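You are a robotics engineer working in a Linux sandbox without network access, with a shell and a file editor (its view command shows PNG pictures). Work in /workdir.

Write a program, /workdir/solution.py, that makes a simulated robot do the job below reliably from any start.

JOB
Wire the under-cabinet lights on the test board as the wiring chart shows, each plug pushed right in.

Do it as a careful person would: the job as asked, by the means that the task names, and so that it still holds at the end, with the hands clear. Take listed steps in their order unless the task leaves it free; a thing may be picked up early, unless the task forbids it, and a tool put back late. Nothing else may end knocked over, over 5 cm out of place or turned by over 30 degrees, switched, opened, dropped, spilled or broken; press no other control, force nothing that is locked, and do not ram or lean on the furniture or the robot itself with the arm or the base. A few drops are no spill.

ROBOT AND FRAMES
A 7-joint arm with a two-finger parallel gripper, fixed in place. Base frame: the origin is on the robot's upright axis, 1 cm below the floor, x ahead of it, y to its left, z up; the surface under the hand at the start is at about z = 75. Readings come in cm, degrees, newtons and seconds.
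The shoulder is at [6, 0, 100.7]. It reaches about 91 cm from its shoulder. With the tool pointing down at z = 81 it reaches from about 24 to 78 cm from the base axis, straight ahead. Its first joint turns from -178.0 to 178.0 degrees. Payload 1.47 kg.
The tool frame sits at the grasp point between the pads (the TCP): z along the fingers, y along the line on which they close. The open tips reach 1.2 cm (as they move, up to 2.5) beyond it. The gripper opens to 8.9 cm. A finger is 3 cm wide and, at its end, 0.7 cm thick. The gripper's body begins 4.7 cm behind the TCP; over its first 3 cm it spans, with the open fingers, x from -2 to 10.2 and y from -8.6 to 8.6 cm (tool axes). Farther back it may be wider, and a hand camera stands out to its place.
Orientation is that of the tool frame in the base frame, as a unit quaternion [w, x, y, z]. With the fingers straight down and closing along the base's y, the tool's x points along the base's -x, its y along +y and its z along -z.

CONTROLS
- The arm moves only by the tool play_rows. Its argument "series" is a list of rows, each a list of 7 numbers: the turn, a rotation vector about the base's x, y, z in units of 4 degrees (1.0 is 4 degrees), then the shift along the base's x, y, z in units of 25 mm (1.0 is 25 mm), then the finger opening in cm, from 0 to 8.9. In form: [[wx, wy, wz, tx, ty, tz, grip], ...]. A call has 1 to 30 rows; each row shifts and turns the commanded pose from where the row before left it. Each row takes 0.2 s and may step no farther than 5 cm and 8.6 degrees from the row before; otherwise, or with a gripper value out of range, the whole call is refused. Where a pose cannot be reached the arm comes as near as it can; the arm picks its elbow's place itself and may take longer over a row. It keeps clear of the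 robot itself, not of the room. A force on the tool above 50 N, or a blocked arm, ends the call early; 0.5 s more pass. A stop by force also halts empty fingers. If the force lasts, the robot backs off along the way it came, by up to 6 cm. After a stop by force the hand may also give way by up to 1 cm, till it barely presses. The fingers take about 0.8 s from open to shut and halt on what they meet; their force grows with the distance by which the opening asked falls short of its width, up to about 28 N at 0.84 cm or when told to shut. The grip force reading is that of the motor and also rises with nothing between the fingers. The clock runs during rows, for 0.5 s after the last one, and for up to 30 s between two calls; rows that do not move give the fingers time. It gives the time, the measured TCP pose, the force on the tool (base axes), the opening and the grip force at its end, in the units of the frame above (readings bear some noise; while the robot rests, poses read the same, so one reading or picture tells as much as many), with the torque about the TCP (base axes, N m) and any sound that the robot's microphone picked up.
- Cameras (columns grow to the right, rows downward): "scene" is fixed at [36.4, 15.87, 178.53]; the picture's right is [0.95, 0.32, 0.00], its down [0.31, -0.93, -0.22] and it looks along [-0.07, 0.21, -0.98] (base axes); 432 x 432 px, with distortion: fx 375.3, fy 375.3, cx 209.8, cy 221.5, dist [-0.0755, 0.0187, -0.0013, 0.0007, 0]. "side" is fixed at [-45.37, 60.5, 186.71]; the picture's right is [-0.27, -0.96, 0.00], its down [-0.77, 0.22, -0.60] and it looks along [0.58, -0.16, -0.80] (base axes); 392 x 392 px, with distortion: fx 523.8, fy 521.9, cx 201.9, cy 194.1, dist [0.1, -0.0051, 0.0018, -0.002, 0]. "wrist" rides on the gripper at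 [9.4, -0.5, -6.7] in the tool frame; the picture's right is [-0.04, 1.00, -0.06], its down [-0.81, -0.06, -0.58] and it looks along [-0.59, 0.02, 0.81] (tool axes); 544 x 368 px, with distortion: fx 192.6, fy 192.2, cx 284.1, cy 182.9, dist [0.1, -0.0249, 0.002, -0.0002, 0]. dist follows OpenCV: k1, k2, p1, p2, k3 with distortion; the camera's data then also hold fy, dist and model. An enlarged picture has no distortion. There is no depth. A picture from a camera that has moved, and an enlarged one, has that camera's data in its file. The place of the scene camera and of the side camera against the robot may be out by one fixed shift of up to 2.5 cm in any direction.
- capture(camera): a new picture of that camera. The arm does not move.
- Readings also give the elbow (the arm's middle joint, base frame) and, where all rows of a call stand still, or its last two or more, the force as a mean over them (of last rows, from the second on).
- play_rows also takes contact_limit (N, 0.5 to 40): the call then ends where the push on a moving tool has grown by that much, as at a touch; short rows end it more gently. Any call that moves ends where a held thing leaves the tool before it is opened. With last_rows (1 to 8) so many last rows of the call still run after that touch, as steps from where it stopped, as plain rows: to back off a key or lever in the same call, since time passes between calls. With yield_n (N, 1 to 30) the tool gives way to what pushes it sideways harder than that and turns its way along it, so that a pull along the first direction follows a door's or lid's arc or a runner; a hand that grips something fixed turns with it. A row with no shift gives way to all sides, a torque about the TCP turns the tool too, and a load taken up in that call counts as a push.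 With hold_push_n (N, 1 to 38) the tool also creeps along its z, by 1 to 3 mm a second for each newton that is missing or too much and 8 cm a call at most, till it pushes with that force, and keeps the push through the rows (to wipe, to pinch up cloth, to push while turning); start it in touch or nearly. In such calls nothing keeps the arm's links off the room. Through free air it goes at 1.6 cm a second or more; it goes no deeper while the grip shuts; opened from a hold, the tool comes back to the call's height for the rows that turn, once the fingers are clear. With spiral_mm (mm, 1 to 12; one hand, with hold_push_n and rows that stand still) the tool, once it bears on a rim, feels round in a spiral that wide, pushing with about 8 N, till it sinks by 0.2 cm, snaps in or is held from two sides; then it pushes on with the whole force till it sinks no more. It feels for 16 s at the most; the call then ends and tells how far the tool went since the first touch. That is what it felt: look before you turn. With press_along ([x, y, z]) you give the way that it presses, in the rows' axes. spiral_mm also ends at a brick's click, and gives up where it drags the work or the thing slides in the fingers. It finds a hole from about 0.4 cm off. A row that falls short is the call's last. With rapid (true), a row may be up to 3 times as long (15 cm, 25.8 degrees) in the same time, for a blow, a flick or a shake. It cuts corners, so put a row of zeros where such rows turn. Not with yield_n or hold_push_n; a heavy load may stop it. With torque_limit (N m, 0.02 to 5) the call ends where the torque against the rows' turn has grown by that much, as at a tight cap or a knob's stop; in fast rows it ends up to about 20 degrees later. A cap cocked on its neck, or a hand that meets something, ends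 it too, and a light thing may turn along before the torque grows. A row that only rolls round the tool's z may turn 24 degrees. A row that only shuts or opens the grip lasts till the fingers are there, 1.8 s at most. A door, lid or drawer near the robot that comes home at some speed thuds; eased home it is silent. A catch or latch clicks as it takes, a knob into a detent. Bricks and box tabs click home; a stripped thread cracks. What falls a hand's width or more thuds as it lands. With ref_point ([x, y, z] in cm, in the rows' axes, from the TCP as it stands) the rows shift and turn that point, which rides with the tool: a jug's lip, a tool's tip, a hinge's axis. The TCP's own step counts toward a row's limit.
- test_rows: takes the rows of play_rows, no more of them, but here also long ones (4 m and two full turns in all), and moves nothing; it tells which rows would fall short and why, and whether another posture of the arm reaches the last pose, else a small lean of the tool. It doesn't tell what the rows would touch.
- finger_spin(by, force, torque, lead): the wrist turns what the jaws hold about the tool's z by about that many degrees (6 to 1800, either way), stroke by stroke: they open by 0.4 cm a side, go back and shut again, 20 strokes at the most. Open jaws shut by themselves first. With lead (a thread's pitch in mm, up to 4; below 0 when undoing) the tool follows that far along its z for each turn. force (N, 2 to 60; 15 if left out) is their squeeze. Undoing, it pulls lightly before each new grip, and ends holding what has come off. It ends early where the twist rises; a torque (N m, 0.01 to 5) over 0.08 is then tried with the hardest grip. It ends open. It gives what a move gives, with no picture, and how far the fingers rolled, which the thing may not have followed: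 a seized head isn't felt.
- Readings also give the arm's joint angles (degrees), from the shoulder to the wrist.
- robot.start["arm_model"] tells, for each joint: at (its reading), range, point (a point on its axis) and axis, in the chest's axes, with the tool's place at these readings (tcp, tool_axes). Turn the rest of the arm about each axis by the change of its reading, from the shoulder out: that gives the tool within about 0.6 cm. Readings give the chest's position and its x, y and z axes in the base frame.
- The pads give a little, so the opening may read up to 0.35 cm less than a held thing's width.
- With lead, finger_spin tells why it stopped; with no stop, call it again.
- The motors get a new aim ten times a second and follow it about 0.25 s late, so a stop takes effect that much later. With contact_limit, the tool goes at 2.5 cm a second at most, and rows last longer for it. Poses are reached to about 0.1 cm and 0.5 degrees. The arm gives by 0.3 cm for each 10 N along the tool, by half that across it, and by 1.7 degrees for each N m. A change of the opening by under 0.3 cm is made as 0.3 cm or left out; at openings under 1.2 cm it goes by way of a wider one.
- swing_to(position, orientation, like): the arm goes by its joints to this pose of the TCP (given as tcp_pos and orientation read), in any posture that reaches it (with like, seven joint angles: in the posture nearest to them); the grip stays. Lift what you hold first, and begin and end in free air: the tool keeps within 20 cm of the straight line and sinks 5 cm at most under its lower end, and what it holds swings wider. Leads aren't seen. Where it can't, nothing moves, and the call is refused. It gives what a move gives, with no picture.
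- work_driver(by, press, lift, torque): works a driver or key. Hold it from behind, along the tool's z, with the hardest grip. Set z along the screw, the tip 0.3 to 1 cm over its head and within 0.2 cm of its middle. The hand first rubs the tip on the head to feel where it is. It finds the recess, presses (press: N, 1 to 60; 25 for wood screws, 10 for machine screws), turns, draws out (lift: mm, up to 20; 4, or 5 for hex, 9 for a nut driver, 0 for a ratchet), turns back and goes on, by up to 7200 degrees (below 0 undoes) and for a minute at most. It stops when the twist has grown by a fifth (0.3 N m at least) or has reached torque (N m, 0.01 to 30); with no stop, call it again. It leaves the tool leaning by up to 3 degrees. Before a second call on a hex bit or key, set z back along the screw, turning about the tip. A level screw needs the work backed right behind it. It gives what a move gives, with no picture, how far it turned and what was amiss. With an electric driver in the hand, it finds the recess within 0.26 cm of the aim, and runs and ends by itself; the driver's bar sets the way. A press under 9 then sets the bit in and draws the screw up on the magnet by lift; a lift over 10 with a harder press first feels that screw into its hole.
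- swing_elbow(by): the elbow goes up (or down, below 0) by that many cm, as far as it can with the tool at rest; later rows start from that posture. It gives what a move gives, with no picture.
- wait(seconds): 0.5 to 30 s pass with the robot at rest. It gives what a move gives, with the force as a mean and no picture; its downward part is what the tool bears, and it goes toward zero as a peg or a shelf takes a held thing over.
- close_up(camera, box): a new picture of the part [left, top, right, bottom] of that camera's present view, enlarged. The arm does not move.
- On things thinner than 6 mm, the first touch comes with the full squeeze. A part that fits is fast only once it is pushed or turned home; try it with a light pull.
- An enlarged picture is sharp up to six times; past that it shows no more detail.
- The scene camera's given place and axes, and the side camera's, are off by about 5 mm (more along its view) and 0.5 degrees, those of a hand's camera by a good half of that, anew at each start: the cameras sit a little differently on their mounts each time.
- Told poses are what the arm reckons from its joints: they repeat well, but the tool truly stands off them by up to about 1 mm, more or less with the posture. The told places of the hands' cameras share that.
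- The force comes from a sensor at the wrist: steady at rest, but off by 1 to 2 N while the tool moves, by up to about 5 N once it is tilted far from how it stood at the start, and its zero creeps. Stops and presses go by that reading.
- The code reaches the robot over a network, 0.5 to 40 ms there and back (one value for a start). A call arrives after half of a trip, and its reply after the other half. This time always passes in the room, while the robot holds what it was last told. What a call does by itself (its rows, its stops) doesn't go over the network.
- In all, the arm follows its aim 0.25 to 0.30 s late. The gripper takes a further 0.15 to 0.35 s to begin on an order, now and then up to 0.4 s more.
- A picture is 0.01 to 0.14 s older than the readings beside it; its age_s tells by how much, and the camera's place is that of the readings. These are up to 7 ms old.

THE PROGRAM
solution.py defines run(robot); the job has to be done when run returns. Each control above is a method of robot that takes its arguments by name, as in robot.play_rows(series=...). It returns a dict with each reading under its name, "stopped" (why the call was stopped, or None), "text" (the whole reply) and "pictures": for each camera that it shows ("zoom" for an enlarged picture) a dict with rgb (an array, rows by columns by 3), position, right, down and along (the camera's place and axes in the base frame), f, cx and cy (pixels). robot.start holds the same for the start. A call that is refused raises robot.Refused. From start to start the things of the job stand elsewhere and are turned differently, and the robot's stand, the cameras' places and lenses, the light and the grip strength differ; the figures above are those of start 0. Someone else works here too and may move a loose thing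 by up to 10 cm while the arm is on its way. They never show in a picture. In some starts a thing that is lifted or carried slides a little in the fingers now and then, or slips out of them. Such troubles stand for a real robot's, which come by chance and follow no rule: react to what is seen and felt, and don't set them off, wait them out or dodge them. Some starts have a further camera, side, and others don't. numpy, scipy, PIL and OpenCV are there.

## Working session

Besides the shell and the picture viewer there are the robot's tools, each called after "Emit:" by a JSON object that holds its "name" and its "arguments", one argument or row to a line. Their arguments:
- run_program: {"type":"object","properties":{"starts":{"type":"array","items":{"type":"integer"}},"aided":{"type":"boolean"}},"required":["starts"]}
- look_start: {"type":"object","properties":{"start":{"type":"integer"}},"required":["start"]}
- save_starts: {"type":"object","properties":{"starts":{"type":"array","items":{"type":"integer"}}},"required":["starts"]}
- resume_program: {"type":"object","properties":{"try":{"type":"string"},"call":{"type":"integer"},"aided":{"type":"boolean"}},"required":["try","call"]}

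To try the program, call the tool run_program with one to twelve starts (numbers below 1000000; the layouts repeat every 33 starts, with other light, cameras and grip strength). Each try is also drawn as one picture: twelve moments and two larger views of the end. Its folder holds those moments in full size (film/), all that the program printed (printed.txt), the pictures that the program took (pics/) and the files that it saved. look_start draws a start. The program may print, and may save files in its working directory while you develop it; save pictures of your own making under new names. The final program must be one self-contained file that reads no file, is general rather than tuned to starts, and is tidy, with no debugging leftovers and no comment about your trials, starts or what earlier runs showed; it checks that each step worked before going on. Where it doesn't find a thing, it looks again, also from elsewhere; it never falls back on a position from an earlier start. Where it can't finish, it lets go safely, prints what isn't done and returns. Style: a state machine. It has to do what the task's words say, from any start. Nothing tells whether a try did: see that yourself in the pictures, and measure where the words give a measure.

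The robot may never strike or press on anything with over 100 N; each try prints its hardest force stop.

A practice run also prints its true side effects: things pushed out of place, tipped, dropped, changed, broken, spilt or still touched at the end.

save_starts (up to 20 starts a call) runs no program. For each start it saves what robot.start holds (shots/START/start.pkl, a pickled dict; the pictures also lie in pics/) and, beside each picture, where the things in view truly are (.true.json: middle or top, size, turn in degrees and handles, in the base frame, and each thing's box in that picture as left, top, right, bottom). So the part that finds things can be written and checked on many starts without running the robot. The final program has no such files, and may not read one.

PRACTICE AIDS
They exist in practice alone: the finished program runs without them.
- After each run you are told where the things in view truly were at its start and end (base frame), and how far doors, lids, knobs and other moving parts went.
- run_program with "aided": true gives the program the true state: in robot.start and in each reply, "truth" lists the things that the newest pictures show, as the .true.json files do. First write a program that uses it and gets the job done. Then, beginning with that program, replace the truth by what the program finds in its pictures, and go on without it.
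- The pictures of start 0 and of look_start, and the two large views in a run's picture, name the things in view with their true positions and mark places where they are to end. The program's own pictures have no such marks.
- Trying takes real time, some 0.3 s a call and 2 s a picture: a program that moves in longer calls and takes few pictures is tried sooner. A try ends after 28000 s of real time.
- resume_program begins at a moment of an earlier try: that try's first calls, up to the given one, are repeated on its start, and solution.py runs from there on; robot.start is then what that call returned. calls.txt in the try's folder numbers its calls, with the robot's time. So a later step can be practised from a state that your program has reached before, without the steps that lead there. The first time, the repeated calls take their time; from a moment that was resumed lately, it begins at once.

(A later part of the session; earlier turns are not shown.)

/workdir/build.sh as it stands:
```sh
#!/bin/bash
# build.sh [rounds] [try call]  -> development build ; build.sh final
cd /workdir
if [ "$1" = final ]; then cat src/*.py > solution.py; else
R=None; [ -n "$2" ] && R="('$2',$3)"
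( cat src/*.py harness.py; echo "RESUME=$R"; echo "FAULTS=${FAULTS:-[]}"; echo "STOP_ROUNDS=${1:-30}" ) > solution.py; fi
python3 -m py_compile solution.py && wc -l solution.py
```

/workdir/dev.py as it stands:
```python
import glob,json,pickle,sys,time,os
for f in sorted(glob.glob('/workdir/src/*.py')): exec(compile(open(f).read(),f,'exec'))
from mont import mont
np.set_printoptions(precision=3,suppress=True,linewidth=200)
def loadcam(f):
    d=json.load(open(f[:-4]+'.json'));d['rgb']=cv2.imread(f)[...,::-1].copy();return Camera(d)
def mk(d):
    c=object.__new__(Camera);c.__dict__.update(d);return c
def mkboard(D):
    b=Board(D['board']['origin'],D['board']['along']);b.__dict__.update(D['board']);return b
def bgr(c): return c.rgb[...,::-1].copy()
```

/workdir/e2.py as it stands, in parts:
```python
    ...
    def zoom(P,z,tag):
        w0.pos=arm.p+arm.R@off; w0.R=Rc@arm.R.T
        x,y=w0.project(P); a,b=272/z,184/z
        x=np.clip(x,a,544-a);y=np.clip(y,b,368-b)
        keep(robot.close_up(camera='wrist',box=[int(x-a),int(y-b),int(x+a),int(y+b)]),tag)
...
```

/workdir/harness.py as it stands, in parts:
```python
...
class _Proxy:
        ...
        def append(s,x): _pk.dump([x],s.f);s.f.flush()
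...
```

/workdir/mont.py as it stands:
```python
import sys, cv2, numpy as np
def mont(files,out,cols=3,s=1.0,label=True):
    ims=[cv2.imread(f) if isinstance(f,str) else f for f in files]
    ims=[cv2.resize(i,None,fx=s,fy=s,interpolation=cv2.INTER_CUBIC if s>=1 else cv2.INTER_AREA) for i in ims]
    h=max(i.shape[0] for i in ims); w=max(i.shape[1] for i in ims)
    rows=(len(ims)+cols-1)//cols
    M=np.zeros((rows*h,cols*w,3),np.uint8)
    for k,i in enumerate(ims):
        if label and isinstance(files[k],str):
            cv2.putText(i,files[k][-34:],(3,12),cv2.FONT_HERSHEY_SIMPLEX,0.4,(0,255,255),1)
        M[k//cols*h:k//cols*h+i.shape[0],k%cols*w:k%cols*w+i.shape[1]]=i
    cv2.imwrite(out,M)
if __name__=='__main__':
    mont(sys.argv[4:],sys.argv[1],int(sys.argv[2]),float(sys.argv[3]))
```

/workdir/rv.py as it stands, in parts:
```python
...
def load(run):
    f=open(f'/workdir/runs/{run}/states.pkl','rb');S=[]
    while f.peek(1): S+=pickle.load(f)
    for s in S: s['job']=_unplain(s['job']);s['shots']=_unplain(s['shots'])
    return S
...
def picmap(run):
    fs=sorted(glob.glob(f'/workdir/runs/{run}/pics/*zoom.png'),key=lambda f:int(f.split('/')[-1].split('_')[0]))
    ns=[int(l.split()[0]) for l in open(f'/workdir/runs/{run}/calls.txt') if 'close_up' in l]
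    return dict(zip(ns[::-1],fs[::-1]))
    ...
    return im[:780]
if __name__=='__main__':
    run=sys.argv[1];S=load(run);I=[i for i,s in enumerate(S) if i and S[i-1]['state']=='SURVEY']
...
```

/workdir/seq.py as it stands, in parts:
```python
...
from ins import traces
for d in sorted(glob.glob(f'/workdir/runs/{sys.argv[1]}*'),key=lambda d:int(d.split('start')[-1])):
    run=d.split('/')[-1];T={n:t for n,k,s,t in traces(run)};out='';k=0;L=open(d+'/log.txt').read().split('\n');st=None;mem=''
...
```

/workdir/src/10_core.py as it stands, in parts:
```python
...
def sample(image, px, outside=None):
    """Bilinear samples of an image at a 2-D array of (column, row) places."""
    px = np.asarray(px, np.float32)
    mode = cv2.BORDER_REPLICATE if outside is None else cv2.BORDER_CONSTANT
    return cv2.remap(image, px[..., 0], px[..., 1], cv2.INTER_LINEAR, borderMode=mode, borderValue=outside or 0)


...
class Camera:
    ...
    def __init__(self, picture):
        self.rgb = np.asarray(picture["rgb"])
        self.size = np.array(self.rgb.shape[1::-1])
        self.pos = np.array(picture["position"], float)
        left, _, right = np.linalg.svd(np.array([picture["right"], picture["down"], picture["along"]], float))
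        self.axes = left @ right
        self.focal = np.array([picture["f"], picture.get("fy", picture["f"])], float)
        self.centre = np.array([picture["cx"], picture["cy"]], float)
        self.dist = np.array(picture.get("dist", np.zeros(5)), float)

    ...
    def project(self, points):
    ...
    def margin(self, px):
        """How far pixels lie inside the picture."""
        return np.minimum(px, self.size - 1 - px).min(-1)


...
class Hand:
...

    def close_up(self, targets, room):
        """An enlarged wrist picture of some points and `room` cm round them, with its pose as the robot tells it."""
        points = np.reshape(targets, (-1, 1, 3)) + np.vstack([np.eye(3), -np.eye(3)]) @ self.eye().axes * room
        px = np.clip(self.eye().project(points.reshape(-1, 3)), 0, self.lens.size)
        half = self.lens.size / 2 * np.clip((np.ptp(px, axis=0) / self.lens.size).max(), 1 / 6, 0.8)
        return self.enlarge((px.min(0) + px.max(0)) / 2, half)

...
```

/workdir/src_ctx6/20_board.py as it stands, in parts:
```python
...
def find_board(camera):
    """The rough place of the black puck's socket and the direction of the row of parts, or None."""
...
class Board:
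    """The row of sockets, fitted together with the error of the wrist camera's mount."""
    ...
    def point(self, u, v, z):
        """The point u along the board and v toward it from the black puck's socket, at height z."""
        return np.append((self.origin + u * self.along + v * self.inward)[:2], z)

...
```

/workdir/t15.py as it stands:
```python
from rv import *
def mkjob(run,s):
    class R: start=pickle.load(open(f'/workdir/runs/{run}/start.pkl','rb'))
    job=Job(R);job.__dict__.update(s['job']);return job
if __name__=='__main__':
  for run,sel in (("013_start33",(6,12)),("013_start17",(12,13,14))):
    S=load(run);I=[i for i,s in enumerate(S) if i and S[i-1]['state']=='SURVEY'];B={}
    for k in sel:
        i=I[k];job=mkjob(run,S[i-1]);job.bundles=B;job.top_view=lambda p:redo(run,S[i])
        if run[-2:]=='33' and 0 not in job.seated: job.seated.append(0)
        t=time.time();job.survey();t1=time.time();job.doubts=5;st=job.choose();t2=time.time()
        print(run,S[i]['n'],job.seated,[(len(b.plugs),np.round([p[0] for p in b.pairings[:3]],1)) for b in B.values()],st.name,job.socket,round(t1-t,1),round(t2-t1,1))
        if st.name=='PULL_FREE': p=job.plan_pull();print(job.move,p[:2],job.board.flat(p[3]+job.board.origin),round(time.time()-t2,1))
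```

```bash
cd /workdir && ls runs/036_start4001 runs/036_start4001/film | tr '\n' ' '; cat runs/036_start400?/printed.txt | sort | uniq -c; cat > endv.py <<'E'
# joins the last survey's pictures of each run into one plan of the sockets (at the plugs' height)
from dev import *
ims=[]
for d in sorted(glob.glob(f'runs/{sys.argv[1]}*')):
    calls=[l for l in open(d+'/calls.txt') if l.strip()];n=0
    while 'close_up' not in calls[-1]: calls.pop()
    while 'close_up' in calls[-1-n]: n+=1
    fs=sorted(glob.glob(d+'/pics/*zoom.png'),key=lambda f:int(f.split('/')[-1].split('_')[0]))
    b=Board(*find_board(loadcam(fs[0])))
    u,v=np.meshgrid(np.arange(-24,49,0.08),np.arange(5,-21,-0.08));P=b.point(0,0,77)+u[...,None]*b.along+v[...,None]*b.inward
    im=np.zeros((*u.shape,3),np.uint8);best=np.zeros(u.shape)
    for f in fs[-n:]:
        c=loadcam(f);px=c.project(P);m=c.margin(px);im[m>best]=sample(bgr(c),px)[m>best];best=np.maximum(best,m)
    cv2.putText(im,d.split('start')[-1],(8,315),0,0.9,(0,0,255),2);ims.append(im)
mont(ims,'v/a.png',2,float(sys.argv[2]) if len(sys.argv)>2 else 0.9)
E
python3 endv.py 036
```

```text
runs/036_start4001: calls.txt film film.png pics printed.txt solution.py  runs/036_start4001/film: 00_0s.png 01_23s.png 02_65s.png 03_103s.png 04_134s.png 05_174s.png 06_257s.png 07_326s.png 08_404s.png 09_501s.png 10_704s.png 11_784s.png       7 All six leads are plugged in as the chart shows.
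```

View /workdir/v/a.png

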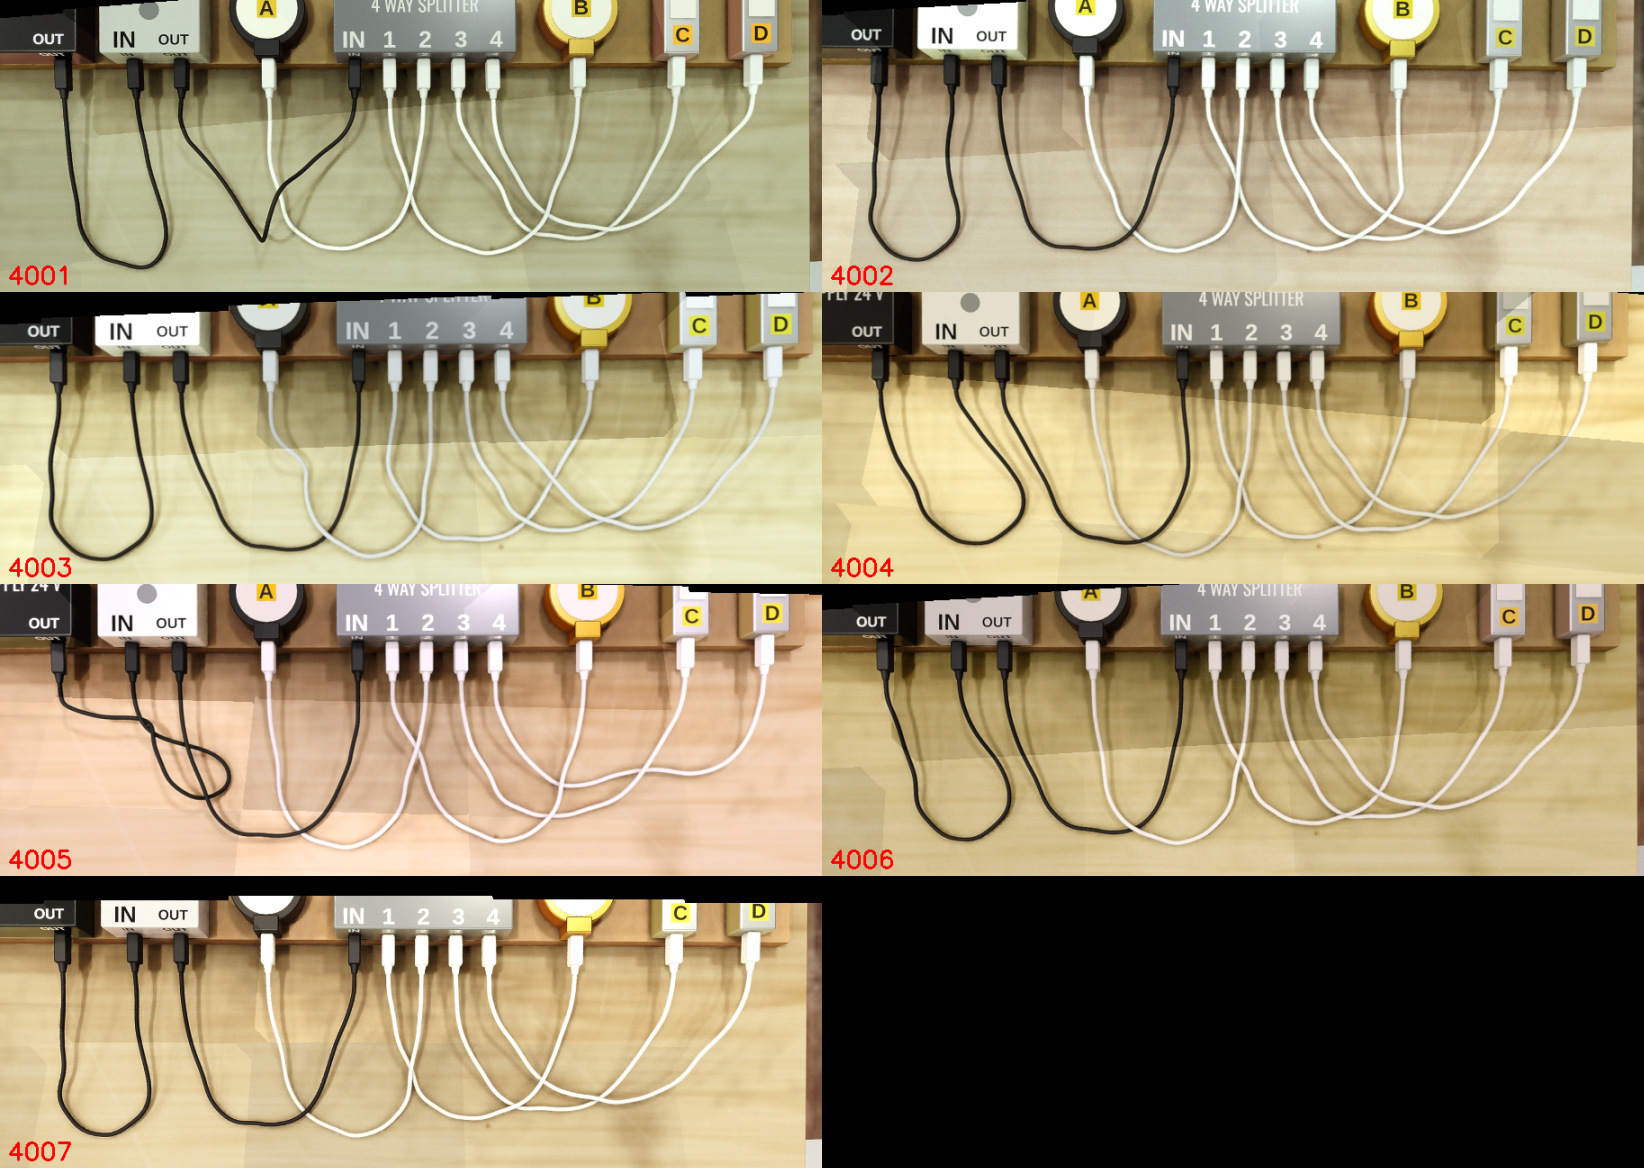

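Emit:
{"name": "run_program", "arguments": {
  "starts": [4008,4009,4010,4011,4012,4013,4014]
}}

```text
start 4008: the program ran to its end; ended at 691 s after 668 calls; force stops 0; side effects: none; picture: runs/037_start4008/film.png
truly, at the start (base frame, cm): black lead middle [12.5, 50.2, 74.5]; black lead plug middle [17.4, 58.9, 74.8], turned -58.0 degrees; black lead plug middle [24.6, 53.4, 74.8], turned -61.0 degrees; black lead middle [25.9, 35.8, 74.5]; black lead plug middle [22.0, 45.5, 74.8], turned -5.0 degrees; black lead plug middle [33.9, 46.5, 74.8], turned -27.0 degrees; white lead middle [31.9, 27.2, 74.5]; white lead plug middle [37.9, 37.4, 74.8], turned -67.0 degrees; white lead plug middle [42.6, 30.4, 74.8], turned -56.0 degrees; white lead middle [38.5, 18.6, 74.5]; white lead plug middle [43.3, 28.0, 74.8], turned -44.0 degrees; white lead plug middle [48.2, 24.2, 74.8], turned -44.0 degrees; white lead middle [49.6, 18.0, 74.7]; white lead plug middle [51.7, 30.4, 74.8], turned -41.0 degrees; white lead plug middle [60.4, 22.1, 74.8], turned -33.0 degrees; white lead middle [57.0, 5.8, 74.6]
truly, at the end (base frame, cm): black lead middle [20.4, 48.1, 75.8]; black lead plug middle [24.5, 58.2, 77.3], turned -41.0 degrees; black lead plug middle [29.6, 53.8, 77.3], turned -41.0 degrees; black lead middle [31.9, 38.1, 75.8]; black lead plug middle [32.6, 51.1, 77.3], turned -42.0 degrees; black lead plug middle [44.5, 40.4, 77.3], turned -42.0 degrees; white lead middle [37.4, 32.8, 75.5]; white lead plug middle [38.6, 45.8, 77.2], turned -42.0 degrees; white lead plug middle [49.0, 36.4, 77.2], turned -42.0 degrees; white lead middle [46.6, 25.5, 75.7]; white lead plug middle [46.8, 38.4, 77.2], turned -41.0 degrees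; white lead plug middle [59.5, 27.2, 77.2], turned -42.0 degrees; white lead middle [52.5, 20.6, 76.0]; white lead plug middle [51.2, 34.4, 77.2], turned -42.0 degrees; white lead plug middle [66.4, 21.4, 77.3], turned -42.0 degrees; white lead middle [56.8, 17.6, 75.9]
All six leads are plugged in as the chart shows.

start 4009: the program ran to its end; ended at 1003 s after 839 calls; force stops 0; side effects: none; picture: runs/037_start4009/film.png
truly, at the start (base frame, cm): black lead middle [6.8, 50.6, 74.3]; black lead plug middle [8.3, 62.9, 74.5], turned -21.0 degrees; black lead plug middle [15.7, 56.3, 74.5], turned -31.0 degrees; black lead middle [13.1, 50.0, 74.4]; black lead plug middle [21.0, 61.4, 74.5], turned -20.0 degrees; black lead plug middle [20.7, 51.4, 74.5], turned -43.0 degrees; white lead middle [26.2, 35.1, 74.4]; white lead plug middle [24.1, 44.9, 74.5], turned -23.0 degrees; white lead plug middle [31.6, 46.3, 74.5], turned 0.0 degrees; white lead middle [34.1, 38.9, 74.4]; white lead plug middle [41.4, 47.6, 74.5], turned -50.0 degrees; white lead plug middle [41.7, 44.5, 74.5], turned -38.0 degrees; white lead middle [41.7, 34.7, 74.1]; white lead plug middle [52.6, 40.0, 74.5], turned -70.0 degrees; white lead plug middle [52.0, 29.0, 74.5], turned -104.0 degrees; white lead middle [55.1, 10.8, 74.1]
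truly, at the end (base frame, cm): black lead middle [14.9, 58.5, 75.4]; black lead plug middle [18.6, 68.8, 76.9], turned -39.0 degrees; black lead plug middle [23.6, 64.8, 76.9], turned -38.0 degrees; black lead middle [25.6, 50.7, 75.3]; black lead plug middle [26.9, 62.2, 77.0], turned -41.0 degrees; black lead plug middle [39.2, 52.5, 77.0], turned -39.0 degrees; white lead middle [31.7, 44.9, 75.6]; white lead plug middle [33.2, 57.3, 76.9], turned -38.0 degrees; white lead plug middle [44.1, 48.6, 76.9], turned -38.0 degrees; white lead middle [41.8, 37.8, 75.3]; white lead plug middle [41.7, 50.5, 76.9], turned -38.0 degrees; white lead plug middle [55.0, 39.8, 76.9], turned -40.0 degrees; white lead middle [48.3, 32.9, 75.3]; white lead plug middle [46.6, 46.6, 77.0], turned -38.0 degrees; white lead plug middle [62.2, 34.4, 77.0], turned -39.0 degrees; white lead middle [52.5, 30.1, 75.6]
All six leads are plugged in as the chart shows.

start 4010: the program ran to its end; ended at 1445 s after 1240 calls; force stops 0; side effects: none; picture: runs/037_start4010/film.png
truly, at the start (base frame, cm): black lead middle [18.0, 61.5, 73.5]; black lead plug middle [26.3, 64.7, 73.8], turned -59.0 degrees; black lead plug middle [27.7, 66.6, 73.8], turned -81.0 degrees; black lead middle [22.4, 44.6, 73.7]; black lead plug middle [27.7, 56.8, 73.8], turned -32.0 degrees; black lead plug middle [30.6, 47.0, 73.9], turned -66.0 degrees; white lead middle [32.0, 44.9, 73.6]; white lead plug middle [41.8, 51.2, 73.8], turned -76.0 degrees; white lead plug middle [43.5, 44.2, 73.8], turned -77.0 degrees; white lead middle [44.8, 25.6, 73.4]; white lead plug middle [53.6, 34.4, 73.8], turned -60.0 degrees; white lead plug middle [52.5, 28.3, 73.8], turned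 -35.0 degrees; white lead middle [47.5, 21.6, 73.6]; white lead plug middle [55.1, 33.0, 73.8], turned -48.0 degrees; white lead plug middle [57.2, 21.7, 73.8], turned -36.0 degrees; white lead middle [58.3, -1.8, 73.4]
truly, at the end (base frame, cm): black lead middle [29.5, 55.9, 74.7]; black lead plug middle [36.5, 62.9, 76.3], turned -51.0 degrees; black lead plug middle [40.5, 58.0, 76.2], turned -52.0 degrees; black lead middle [41.4, 41.3, 74.7]; black lead plug middle [43.2, 54.6, 76.3], turned -51.0 degrees; black lead plug middle [52.8, 42.3, 76.3], turned -52.0 degrees; white lead middle [44.2, 36.3, 74.6]; white lead plug middle [48.1, 48.4, 76.2], turned -51.0 degrees; white lead plug middle [56.8, 37.5, 76.2], turned -52.0 degrees; white lead middle [52.8, 26.8, 74.7]; white lead plug middle [54.9, 39.9, 76.2], turned -51.0 degrees; white lead plug middle [65.6, 26.6, 76.2], turned -52.0 degrees; white lead middle [57.2, 21.5, 74.6]; white lead plug middle [58.8, 35.0, 76.2], turned -51.0 degrees; white lead plug middle [71.2, 19.6, 76.2], turned -52.0 degrees; white lead middle [60.9, 17.5, 74.9]
All six leads are plugged in as the chart shows.

start 4011: the program ran to its end; ended at 762 s after 1108 calls; force stops 0; side effects: none; picture: runs/037_start4011/film.png
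truly, at the start (base frame, cm): black lead middle [-0.1, 68.1, 74.4]; black lead plug middle [2.9, 78.4, 74.7], turned -34.0 degrees; black lead plug middle [9.5, 74.8, 74.7], turned -44.0 degrees; black lead middle [14.4, 54.8, 74.4]; black lead plug middle [13.3, 63.6, 74.7], turned -22.0 degrees; black lead plug middle [19.4, 66.5, 74.7], turned -18.0 degrees; white lead middle [24.6, 46.2, 74.4]; white lead plug middle [30.4, 55.6, 74.7], turned -46.0 degrees; white lead plug middle [36.7, 49.0, 74.7], turned -65.0 degrees; white lead middle [31.0, 33.4, 74.4]; white lead plug middle [37.2, 44.1, 74.7], turned -38.0 degrees; white lead plug middle [37.5, 38.7, 74.7], turned -29.0 degrees; white lead middle [43.1, 30.4, 74.4]; white lead plug middle [49.2, 36.3, 74.7], turned -76.0 degrees; white lead plug middle [53.6, 36.6, 74.7], turned -44.0 degrees; white lead middle [46.1, 20.7, 74.4]
truly, at the end (base frame, cm): black lead middle [11.8, 63.9, 75.8]; black lead plug middle [16.1, 73.9, 77.3], turned -43.0 degrees; black lead plug middle [20.9, 69.6, 77.2], turned -42.0 degrees; black lead middle [23.1, 53.7, 75.7]; black lead plug middle [24.1, 66.7, 77.3], turned -42.0 degrees; black lead plug middle [35.6, 56.2, 77.2], turned -43.0 degrees; white lead middle [28.0, 48.9, 75.5]; white lead plug middle [29.9, 61.4, 77.2], turned -42.0 degrees; white lead plug middle [40.2, 52.0, 77.2], turned -43.0 degrees; white lead middle [37.7, 41.0, 75.7]; white lead plug middle [37.9, 54.0, 77.2], turned -42.0 degrees; white lead plug middle [50.6, 42.5, 77.2], turned -42.0 degrees; white lead middle [43.3, 36.0, 75.7]; white lead plug middle [42.5, 49.8, 77.2], turned -41.0 degrees; white lead plug middle [57.3, 36.6, 77.2], turned -43.0 degrees; white lead middle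 [47.5, 32.8, 75.9]
All six leads are plugged in as the chart shows.

start 4012: the program ran to its end; ended at 769 s after 825 calls; force stops 0; side effects: none; picture: runs/037_start4012/film.png
truly, at the start (base frame, cm): black lead middle [14.8, 61.2, 73.9]; black lead plug middle [13.5, 73.6, 74.2], turned -6.0 degrees; black lead plug middle [21.9, 69.0, 74.2], turned -18.0 degrees; black lead middle [14.2, 49.8, 73.9]; black lead plug middle [26.9, 52.4, 74.2], turned -74.0 degrees; black lead plug middle [22.2, 46.2, 74.2], turned -82.0 degrees; white lead middle [31.9, 39.9, 73.9]; white lead plug middle [34.7, 45.7, 74.3], turned -65.0 degrees; white lead plug middle [36.3, 51.7, 74.2], turned -6.0 degrees; white lead middle [34.3, 32.4, 74.2]; white lead plug middle [39.5, 42.8, 74.3], turned -59.0 degrees; white lead plug middle [47.4, 31.6, 74.3], turned -73.0 degrees; white lead middle [43.5, 27.5, 74.1]; white lead plug middle [45.7, 39.6, 74.2], turned -17.0 degrees; white lead plug middle [51.8, 33.9, 74.3], turned -26.0 degrees; white lead middle [51.1, 23.4, 73.9]
truly, at the end (base frame, cm): black lead middle [18.9, 60.6, 75.2]; black lead plug middle [23.9, 70.3, 76.8], turned -45.0 degrees; black lead plug middle [28.4, 65.8, 76.7], turned -45.0 degrees; black lead middle [29.4, 50.2, 75.2]; black lead plug middle [31.5, 62.7, 76.7], turned -45.0 degrees; black lead plug middle [42.4, 51.7, 76.8], turned -45.0 degrees; white lead middle [43.4, 36.1, 75.1]; white lead plug middle [44.6, 49.5, 76.8], turned -45.0 degrees; white lead plug middle [56.7, 37.3, 76.7], turned -45.0 degrees; white lead middle [34.8, 45.0, 75.2]; white lead plug middle [37.0, 57.2, 76.7], turned -45.0 degrees; white lead plug middle [46.9, 47.2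, 76.7], turned -45.0 degrees; white lead middle [49.0, 31.2, 75.1]; white lead plug middle [49.1, 45.0, 76.7], turned -45.0 degrees; white lead plug middle [63.1, 31.0, 76.7], turned -46.0 degrees; white lead middle [53.7, 27.2, 75.1]
All six leads are plugged in as the chart shows.

start 4013: the program ran to its end; ended at 814 s after 848 calls; force stops 0; side effects: none; picture: runs/037_start4013/film.png
truly, at the start (base frame, cm): black lead middle [4.1, 47.4, 73.4]; black lead plug middle [4.7, 57.9, 73.7], turned -22.0 degrees; black lead plug middle [11.3, 56.5, 73.7], turned -24.0 degrees; black lead middle [21.8, 46.1, 73.4]; black lead plug middle [23.8, 58.7, 73.7], turned -38.0 degrees; black lead plug middle [28.7, 52.5, 73.7], turned -4.0 degrees; white lead middle [33.0, 29.1, 73.4]; white lead plug middle [28.2, 37.5, 73.7], turned 28.0 degrees; white lead plug middle [43.5, 39.6, 73.7], turned -43.0 degrees; white lead middle [41.6, 26.5, 73.4]; white lead plug middle [45.2, 34.6, 73.7], turned -53.0 degrees; white lead plug middle [49.5, 35.5, 73.7], turned -32.0 degrees; white lead middle [43.6, 12.9, 73.3]; white lead plug middle [47.2, 22.0, 73.7], turned -30.0 degrees; white lead plug middle [51.9, 21.5, 73.7], turned -34.0 degrees; white lead middle [56.7, 11.5, 73.4]
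truly, at the end (base frame, cm): black lead middle [20.7, 55.4, 74.7]; black lead plug middle [24.7, 65.6, 76.2], turned -40.0 degrees; black lead plug middle [29.6, 61.5, 76.2], turned -40.0 degrees; black lead middle [32.6, 45.6, 74.7]; black lead plug middle [32.9, 58.7, 76.2], turned -40.0 degrees; black lead plug middle [44.9, 48.8, 76.2], turned -39.0 degrees; white lead middle [36.6, 42.4, 74.4]; white lead plug middle [39.0, 53.7, 76.2], turned -39.0 degrees; white lead plug middle [49.7, 44.8, 76.2], turned -40.0 degrees; white lead middle [47.6, 33.7, 74.6]; white lead plug middle [47.3, 46.8, 76.2], turned -39.0 degrees; white lead plug middle [60.5, 35.8, 76.2], turned -40.0 degrees; white lead middle [53.5, 29.0, 74.6]; white lead plug middle [52.1, 42.8, 76.2], turned -39.0 degrees; white lead plug middle [67.5, 30.1, 76.2], turned -39.0 degrees; white lead middle [57.7, 26.0, 74.8]
All six leads are plugged in as the chart shows.

start 4014: the program ran to its end; ended at 751 s after 647 calls; force stops 0; side effects: none; picture: runs/037_start4014/film.png
truly, at the start (base frame, cm): black lead middle [32.6, 26.0, 73.5]; black lead plug middle [44.7, 25.4, 73.8], turned -111.0 degrees; black lead plug middle [40.1, 25.3, 73.8], turned -66.0 degrees; black lead middle [31.2, 15.1, 73.5]; black lead plug middle [42.4, 17.6, 73.8], turned -93.0 degrees; black lead plug middle [41.1, 11.4, 73.8], turned -96.0 degrees; white lead middle [45.1, -4.4, 73.5]; white lead plug middle [56.2, 0.5, 73.8], turned -77.0 degrees; white lead plug middle [53.8, -2.9, 73.8], turned -45.0 degrees; white lead middle [44.1, -22.0, 73.6]; white lead plug middle [52.1, -13.8, 73.8], turned -60.0 degrees; white lead plug middle [54.6, -20.8, 73.8], turned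 -56.0 degrees; white lead middle [40.6, -29.0, 73.6]; white lead plug middle [48.8, -21.5, 73.8], turned -59.0 degrees; white lead plug middle [52.5, -30.8, 73.8], turned -60.0 degrees; white lead middle [45.9, -32.0, 73.5]
truly, at the end (base frame, cm): black lead middle [46.4, 19.0, 74.7]; black lead plug middle [56.5, 23.6, 76.2], turned -86.0 degrees; black lead plug middle [56.9, 17.0, 76.2], turned -86.0 degrees; black lead middle [47.4, 4.3, 74.6]; black lead plug middle [57.1, 12.9, 76.2], turned -87.0 degrees; black lead plug middle [57.8, -3.0, 76.2], turned -86.0 degrees; white lead middle [49.0, -4.1, 76.4]; white lead plug middle [57.6, 4.9, 76.2], turned -86.0 degrees; white lead plug middle [58.3, -9.0, 76.2], turned -87.0 degrees; white lead middle [51.0, -26.8, 75.1]; white lead plug middle [58.6, -15.1, 76.2], turned -85.0 degrees; white lead plug middle [60.6, -38.9, 76.2], turned -88.0 degrees; white lead middle [48.8, -13.6, 74.7]; white lead plug middle [58.1, -6.0, 76.2], turned -86.0 degrees; white lead plug middle [59.2, -23.0, 76.2], turned -87.0 degrees; white lead middle [49.8, -24.4, 74.8]
All six leads are plugged in as the chart shows.
```

```bash
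cd /workdir && python3 endv.py 037 0.8 && cp v/a.png v/b.png; cut -d' ' -f4- runs/037_start4010/calls.txt | sort | uniq -c | sort -rn | head -5; cat > sv.py <<'E'
# every survey of an unaided run, rebuilt from its pictures
from dev import *
def groups(d):
    calls=[l.split() for l in open(d+'/calls.txt') if l.strip()]
    fs=sorted(glob.glob(d+'/pics/*zoom.png'),key=lambda f:int(f.split('/')[-1].split('_')[0]));it=iter(fs)
    return [[(float(c[1]),next(it)) for c in g] for k,g in itertools.groupby(calls,lambda c:c[-1]) if k=='close_up']
def plan(b,g,cell=0.16):
    u,v=np.meshgrid(np.arange(-28,52,cell),np.arange(2,-32,-cell));P=b.point(0,0,75.5)+u[...,None]*b.along+v[...,None]*b.inward
    im=np.zeros((*u.shape,3),np.uint8);best=np.zeros(u.shape)
    for _,f in g:
        c=loadcam(f);px=c.project(P);m=c.margin(px);im[m>best]=sample(cv2.blur(bgr(c),(3,3)),px)[m>best];best=np.maximum(best,m)
    cv2.putText(im,f'{g[0][0]:.0f}s',(4,im.shape[0]-6),0,0.6,(0,0,255),2);return im
def is_survey(g): return len(g)>=6 and json.load(open(g[0][1][:-4]+'.json'))['position'][2]>120
if __name__=='__main__':
    G=groups('runs/'+sys.argv[1]);b=Board(*find_board(loadcam(G[0][0][1])))
    S=[g for g in G if is_survey(g)][1:];print(len(S));mont([plan(b,g) for g in S],'v/a.png',4,0.95)
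E
python3 sv.py 037_start4010; python3 - <<'E'
from sv import *
ims=[]
for d in sorted(glob.glob('runs/03[67]*')):
    G=groups(d);k=[is_survey(g) for g in G].index(True);im=cv2.imread(G[k-1][-1][1]);cv2.putText(im,d[-4:],(4,40),0,1.4,(0,0,255),3);ims.append(im)
    print(d[-4:],sum(map(is_survey,G))-2,end=' rounds; ')
mont(ims,'v/c.png',5,0.62)
E
```

```text
    690 close_up
    541 play_rows
      9 swing_to
31
4001 13 rounds; 4002 15 rounds; 4003 12 rounds; 4004 13 rounds; 4005 13 rounds; 4006 12 rounds; 4007 12 rounds; 4008 12 rounds; 4009 21 rounds; 4010 30 rounds; 4011 12 rounds; 4012 14 rounds; 4013 15 rounds; 4014 13 rounds; 
```

View /workdir/v/b.png

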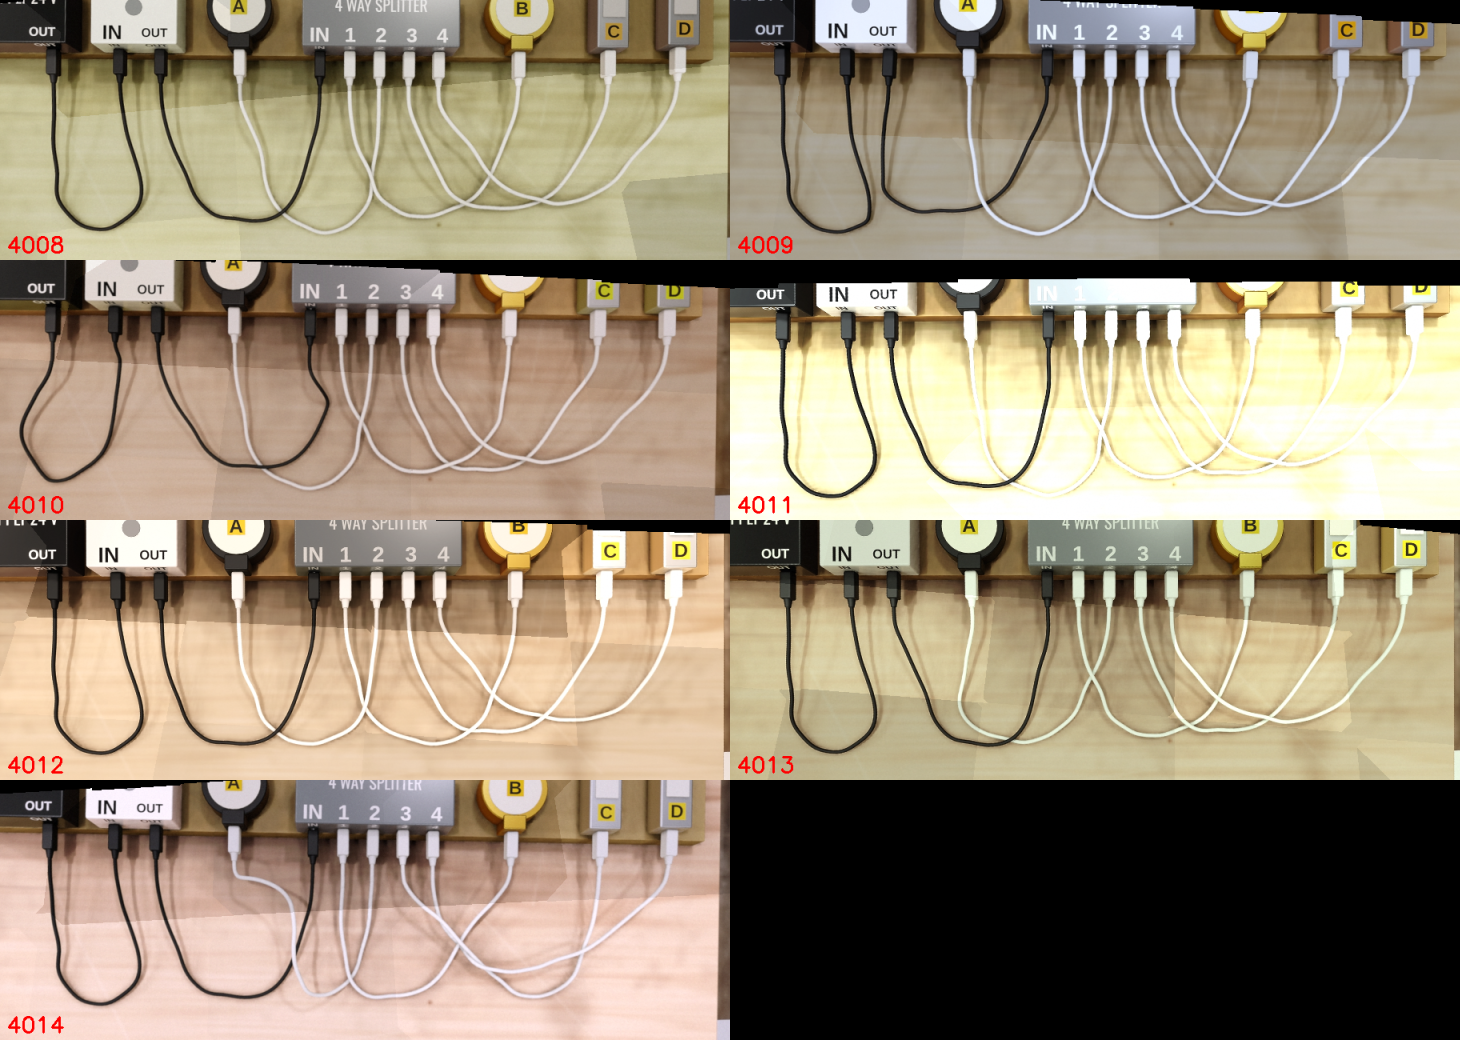

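View /workdir/v/c.png

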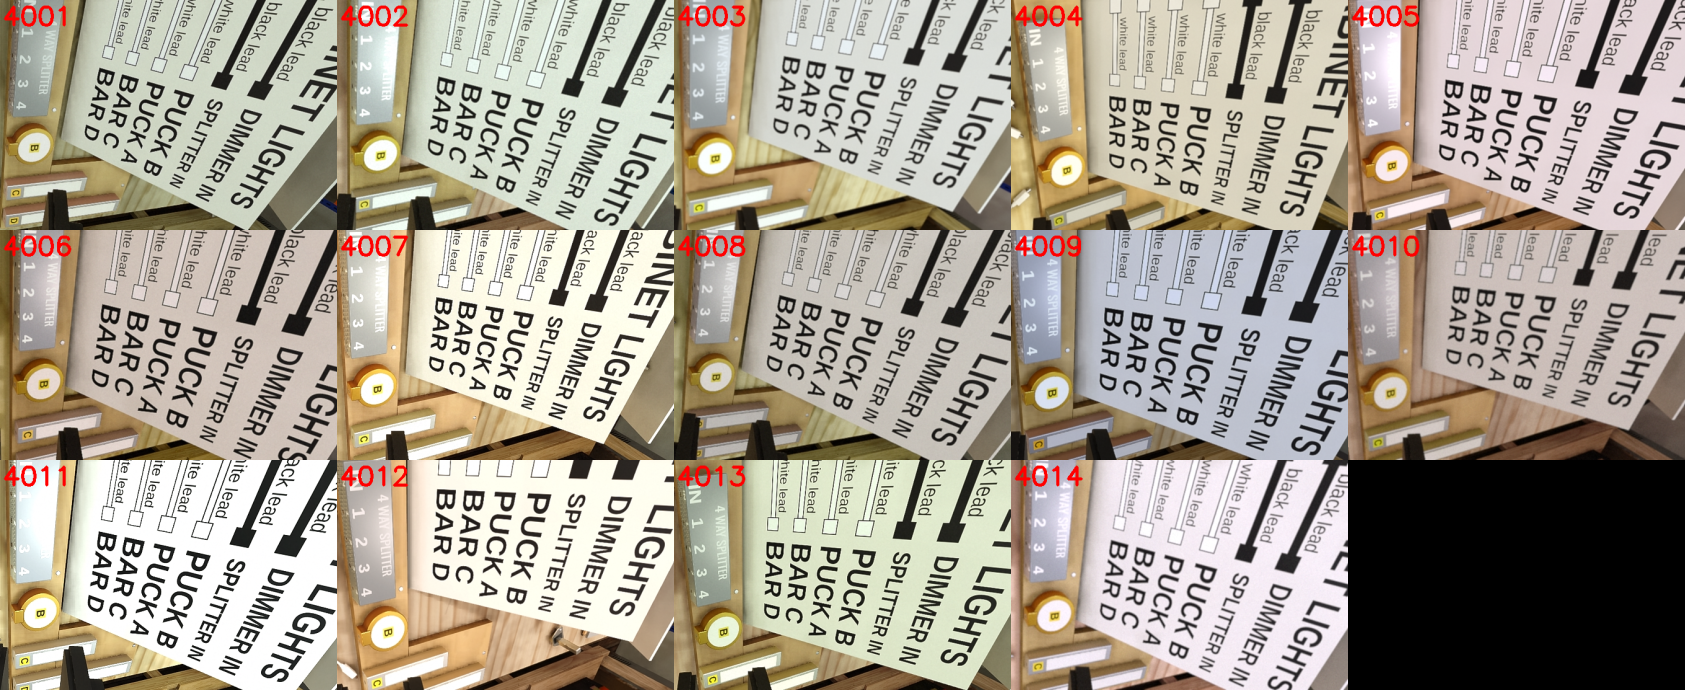

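View /workdir/v/a.png

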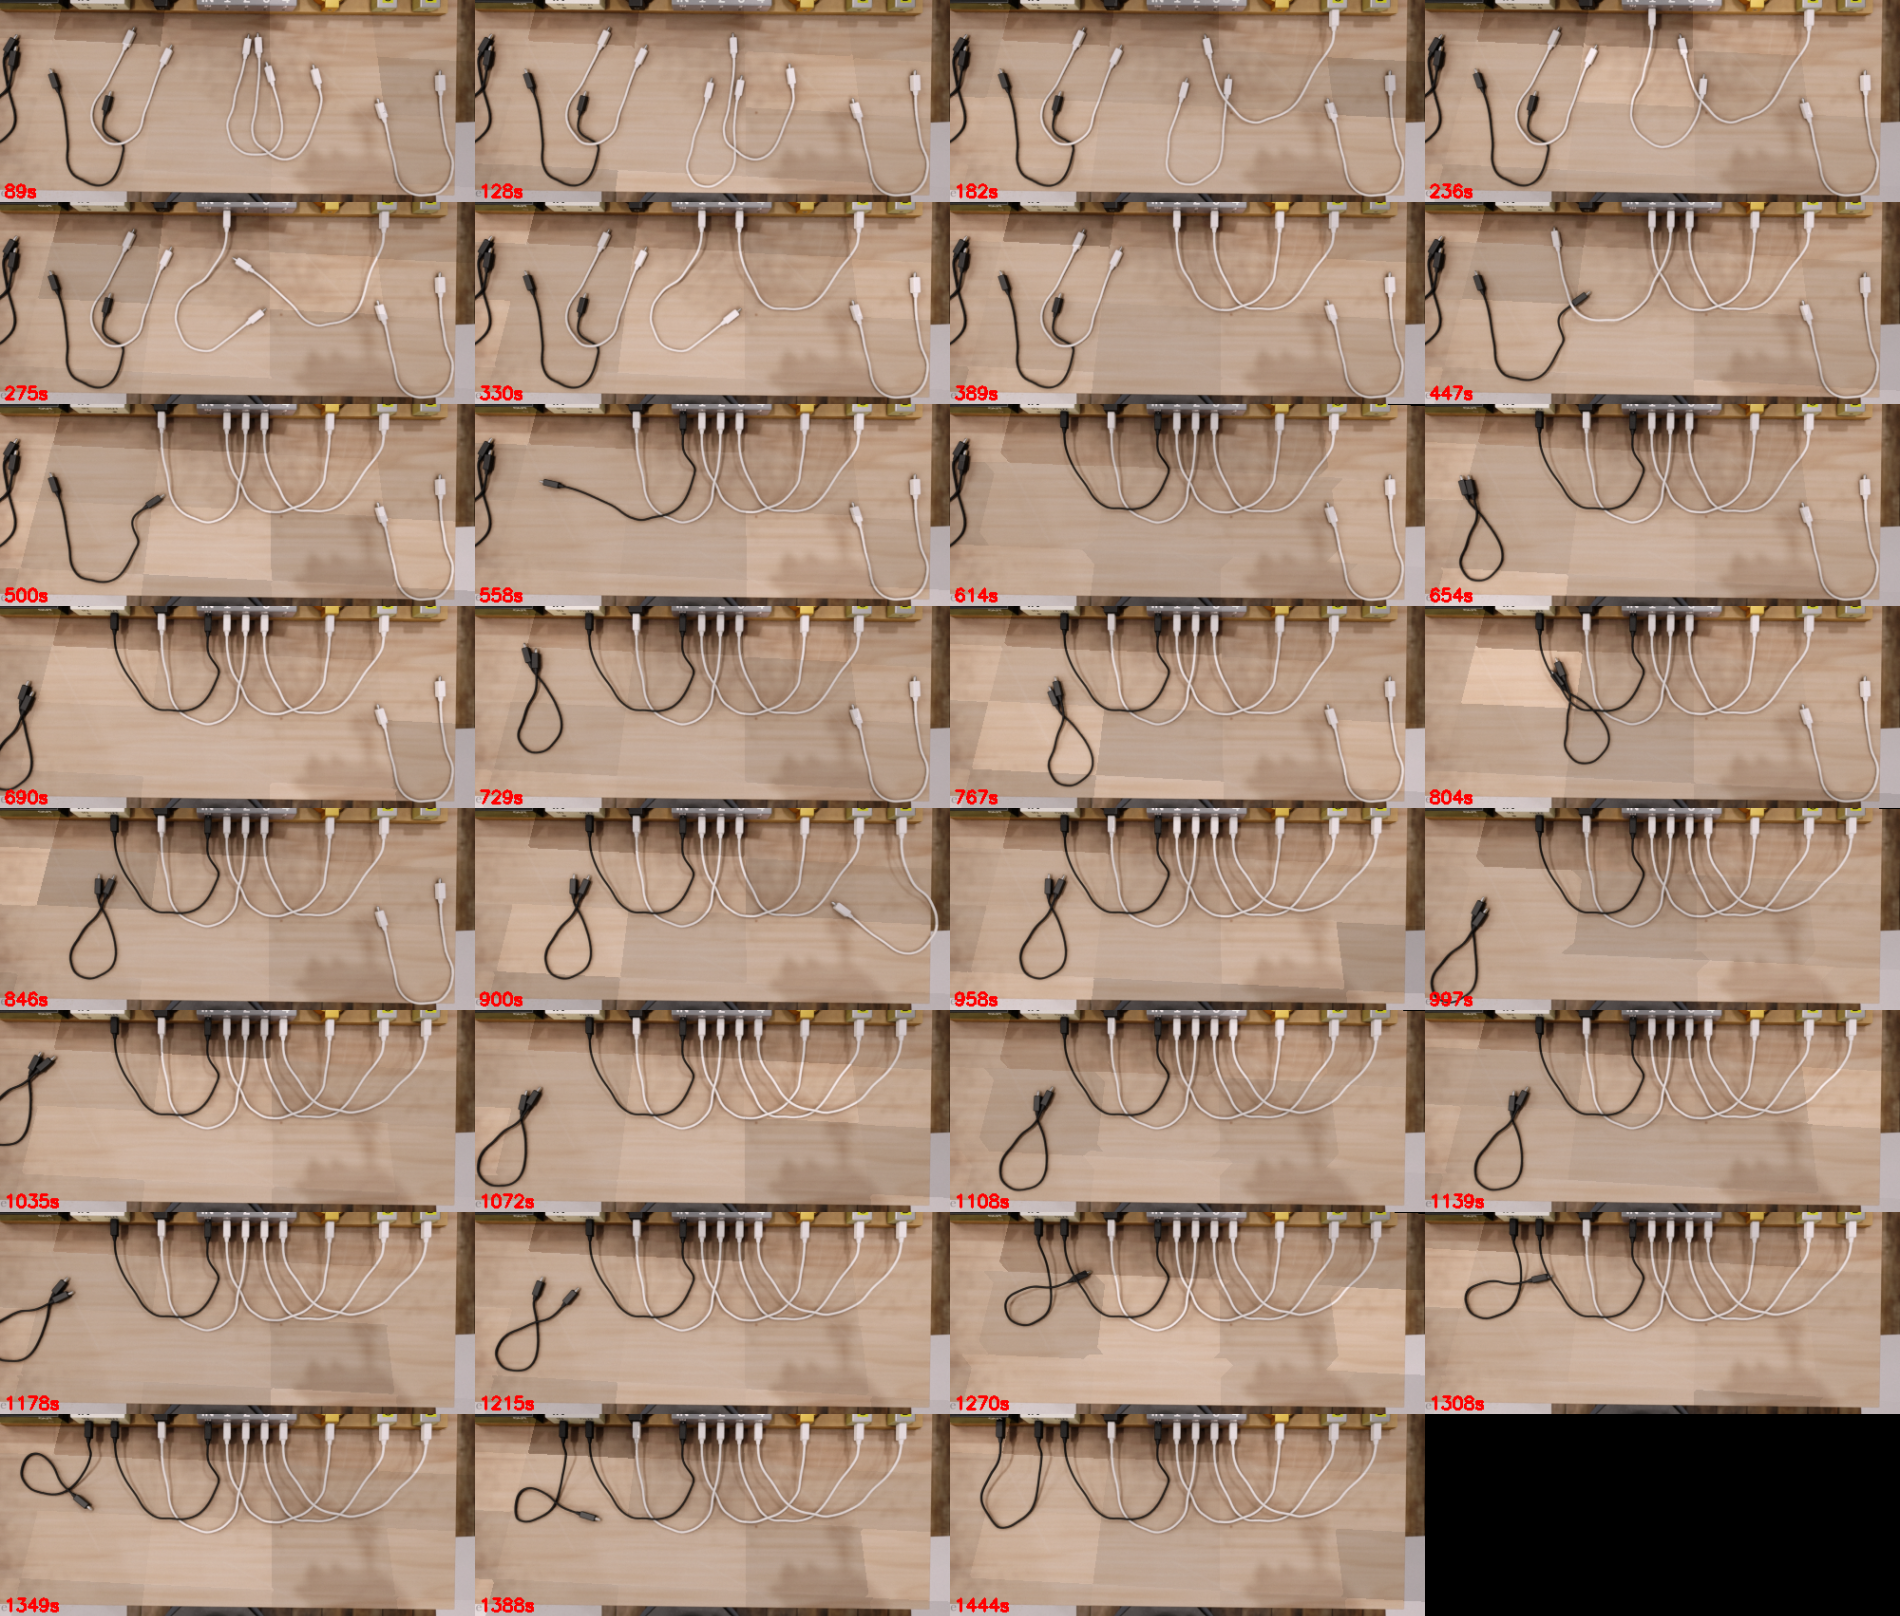

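```bash
cd /workdir && ls runs | python3 -c "
import sys
print([r.strip() for r in sys.stdin if int(r.split('start')[-1])%33 in (16,17)])"; cat ev.py | head -40; grep -n 'def mkjob' -A14 t15.py; ./build.sh 40
```

```text
['009_start16', '009_start17', '013_start17', '014_start17', '015_start16', '015_start17', '017_start17', '019_start17', '020_start16', '020_start17', '032_start280', '037_start4009', '037_start4010']
from t15 import *
def surveys(runs):
    for run in runs:
        S=load(run)
        for i,s in enumerate(S):
            if i and S[i-1]['state']=='SURVEY' and s['job']['view'] is not None and s['job']['view'].pos[2]>115: yield run,S,i
def truths(s):
    P={}
    for T in s['truth']:
        for t in T:
            if 'plug' in t['name']: P[tuple(t['centre'])]=t
    out=[]
    for t in P.values():
        if all(np.linalg.norm(np.subtract(t['centre'],o['centre']))>0.3 for o in out): out.append(t)
    return out
def runs(pat): return [d.split('/')[-2] for p in pat.split(',') for d in sorted(glob.glob(f'/workdir/runs/{p}*/states.pkl'))]
if __name__=='__main__':
    ims=[];seen=[];n=0
    for run,S,i in surveys(runs(sys.argv[1])):
        s=S[i];j=s['job'];b=j['board']
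        for t in truths(s):
            c=np.array(t['centre']);B=j['bundles'][t['name'][:5]]
            if np.linalg.norm(b.sockets-b.inward*1.2-c,axis=1).min()<1: continue
            n+=1
            p=min(B.plugs,key=lambda p:np.linalg.norm((p.at(-1.215)-c)[:2]),default=None)
            if p is None: continue
            d=np.linalg.norm((p.at(-1.215)-c)[:2]);a=abs(np.degrees(wrapped(p.yaw-np.radians(t['yaw']+90))))
            if (d>0.8 or a>20) and not any(r==run and np.linalg.norm(q-c)<0.5 for r,q in seen):
                seen.append((run,c));T=topview(run,s);im=bgr(T)
                for q in B.plugs: cv2.arrowedLine(im,*map(tuple,np.int32(T.project([q.at(-2.5),q.at(0)]))),(255,128,0),1)
                x,y=np.int32(T.project(c));im=cv2.resize(cv2.getRectSubPix(im,(150,150),(int(x),int(y))),None,fx=1.6,fy=1.6)
                cv2.putText(im,f"{run[:4]}{run[9:]} {s['n']} {d:.1f} {a:.0f}",(2,14),0,0.5,(0,0,255),1);ims.append(im)
    print(n,len(ims));mont(ims[:21],'v/b.png',7,1)
2:def mkjob(run,s):
3-    class R: start=pickle.load(open(f'/workdir/runs/{run}/start.pkl','rb'))
4-    job=Job(R);job.__dict__.update(s['job']);return job
5-if __name__=='__main__':
6-  for run,sel in (("013_start33",(6,12)),("013_start17",(12,13,14))):
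7-    S=load(run);I=[i for i,s in enumerate(S) if i and S[i-1]['state']=='SURVEY'];B={}
8-    for k in sel:
9-        i=I[k];job=mkjob(run,S[i-1]);job.bundles=B;job.top_view=lambda p:redo(run,S[i])
10-        if run[-2:]=='33' and 0 not in job.seated: job.seated.append(0)
11-        t=time.time();job.survey();t1=time.time();job.doubts=5;st=job.choose();t2=time.time()
12-        print(run,S[i]['n'],job.seated,[(len(b.plugs),np.round([p[0] for p in b.pairings[:3]],1)) for b in B.values()],st.name,job.socket,round(t1-t,1),round(t2-t1,1))
13-        if st.name=='PULL_FREE': p=job.plan_pull();print(job.move,p[:2],job.board.flat(p[3]+job.board.origin),round(time.time()-t2,1))
1925 solution.py
```

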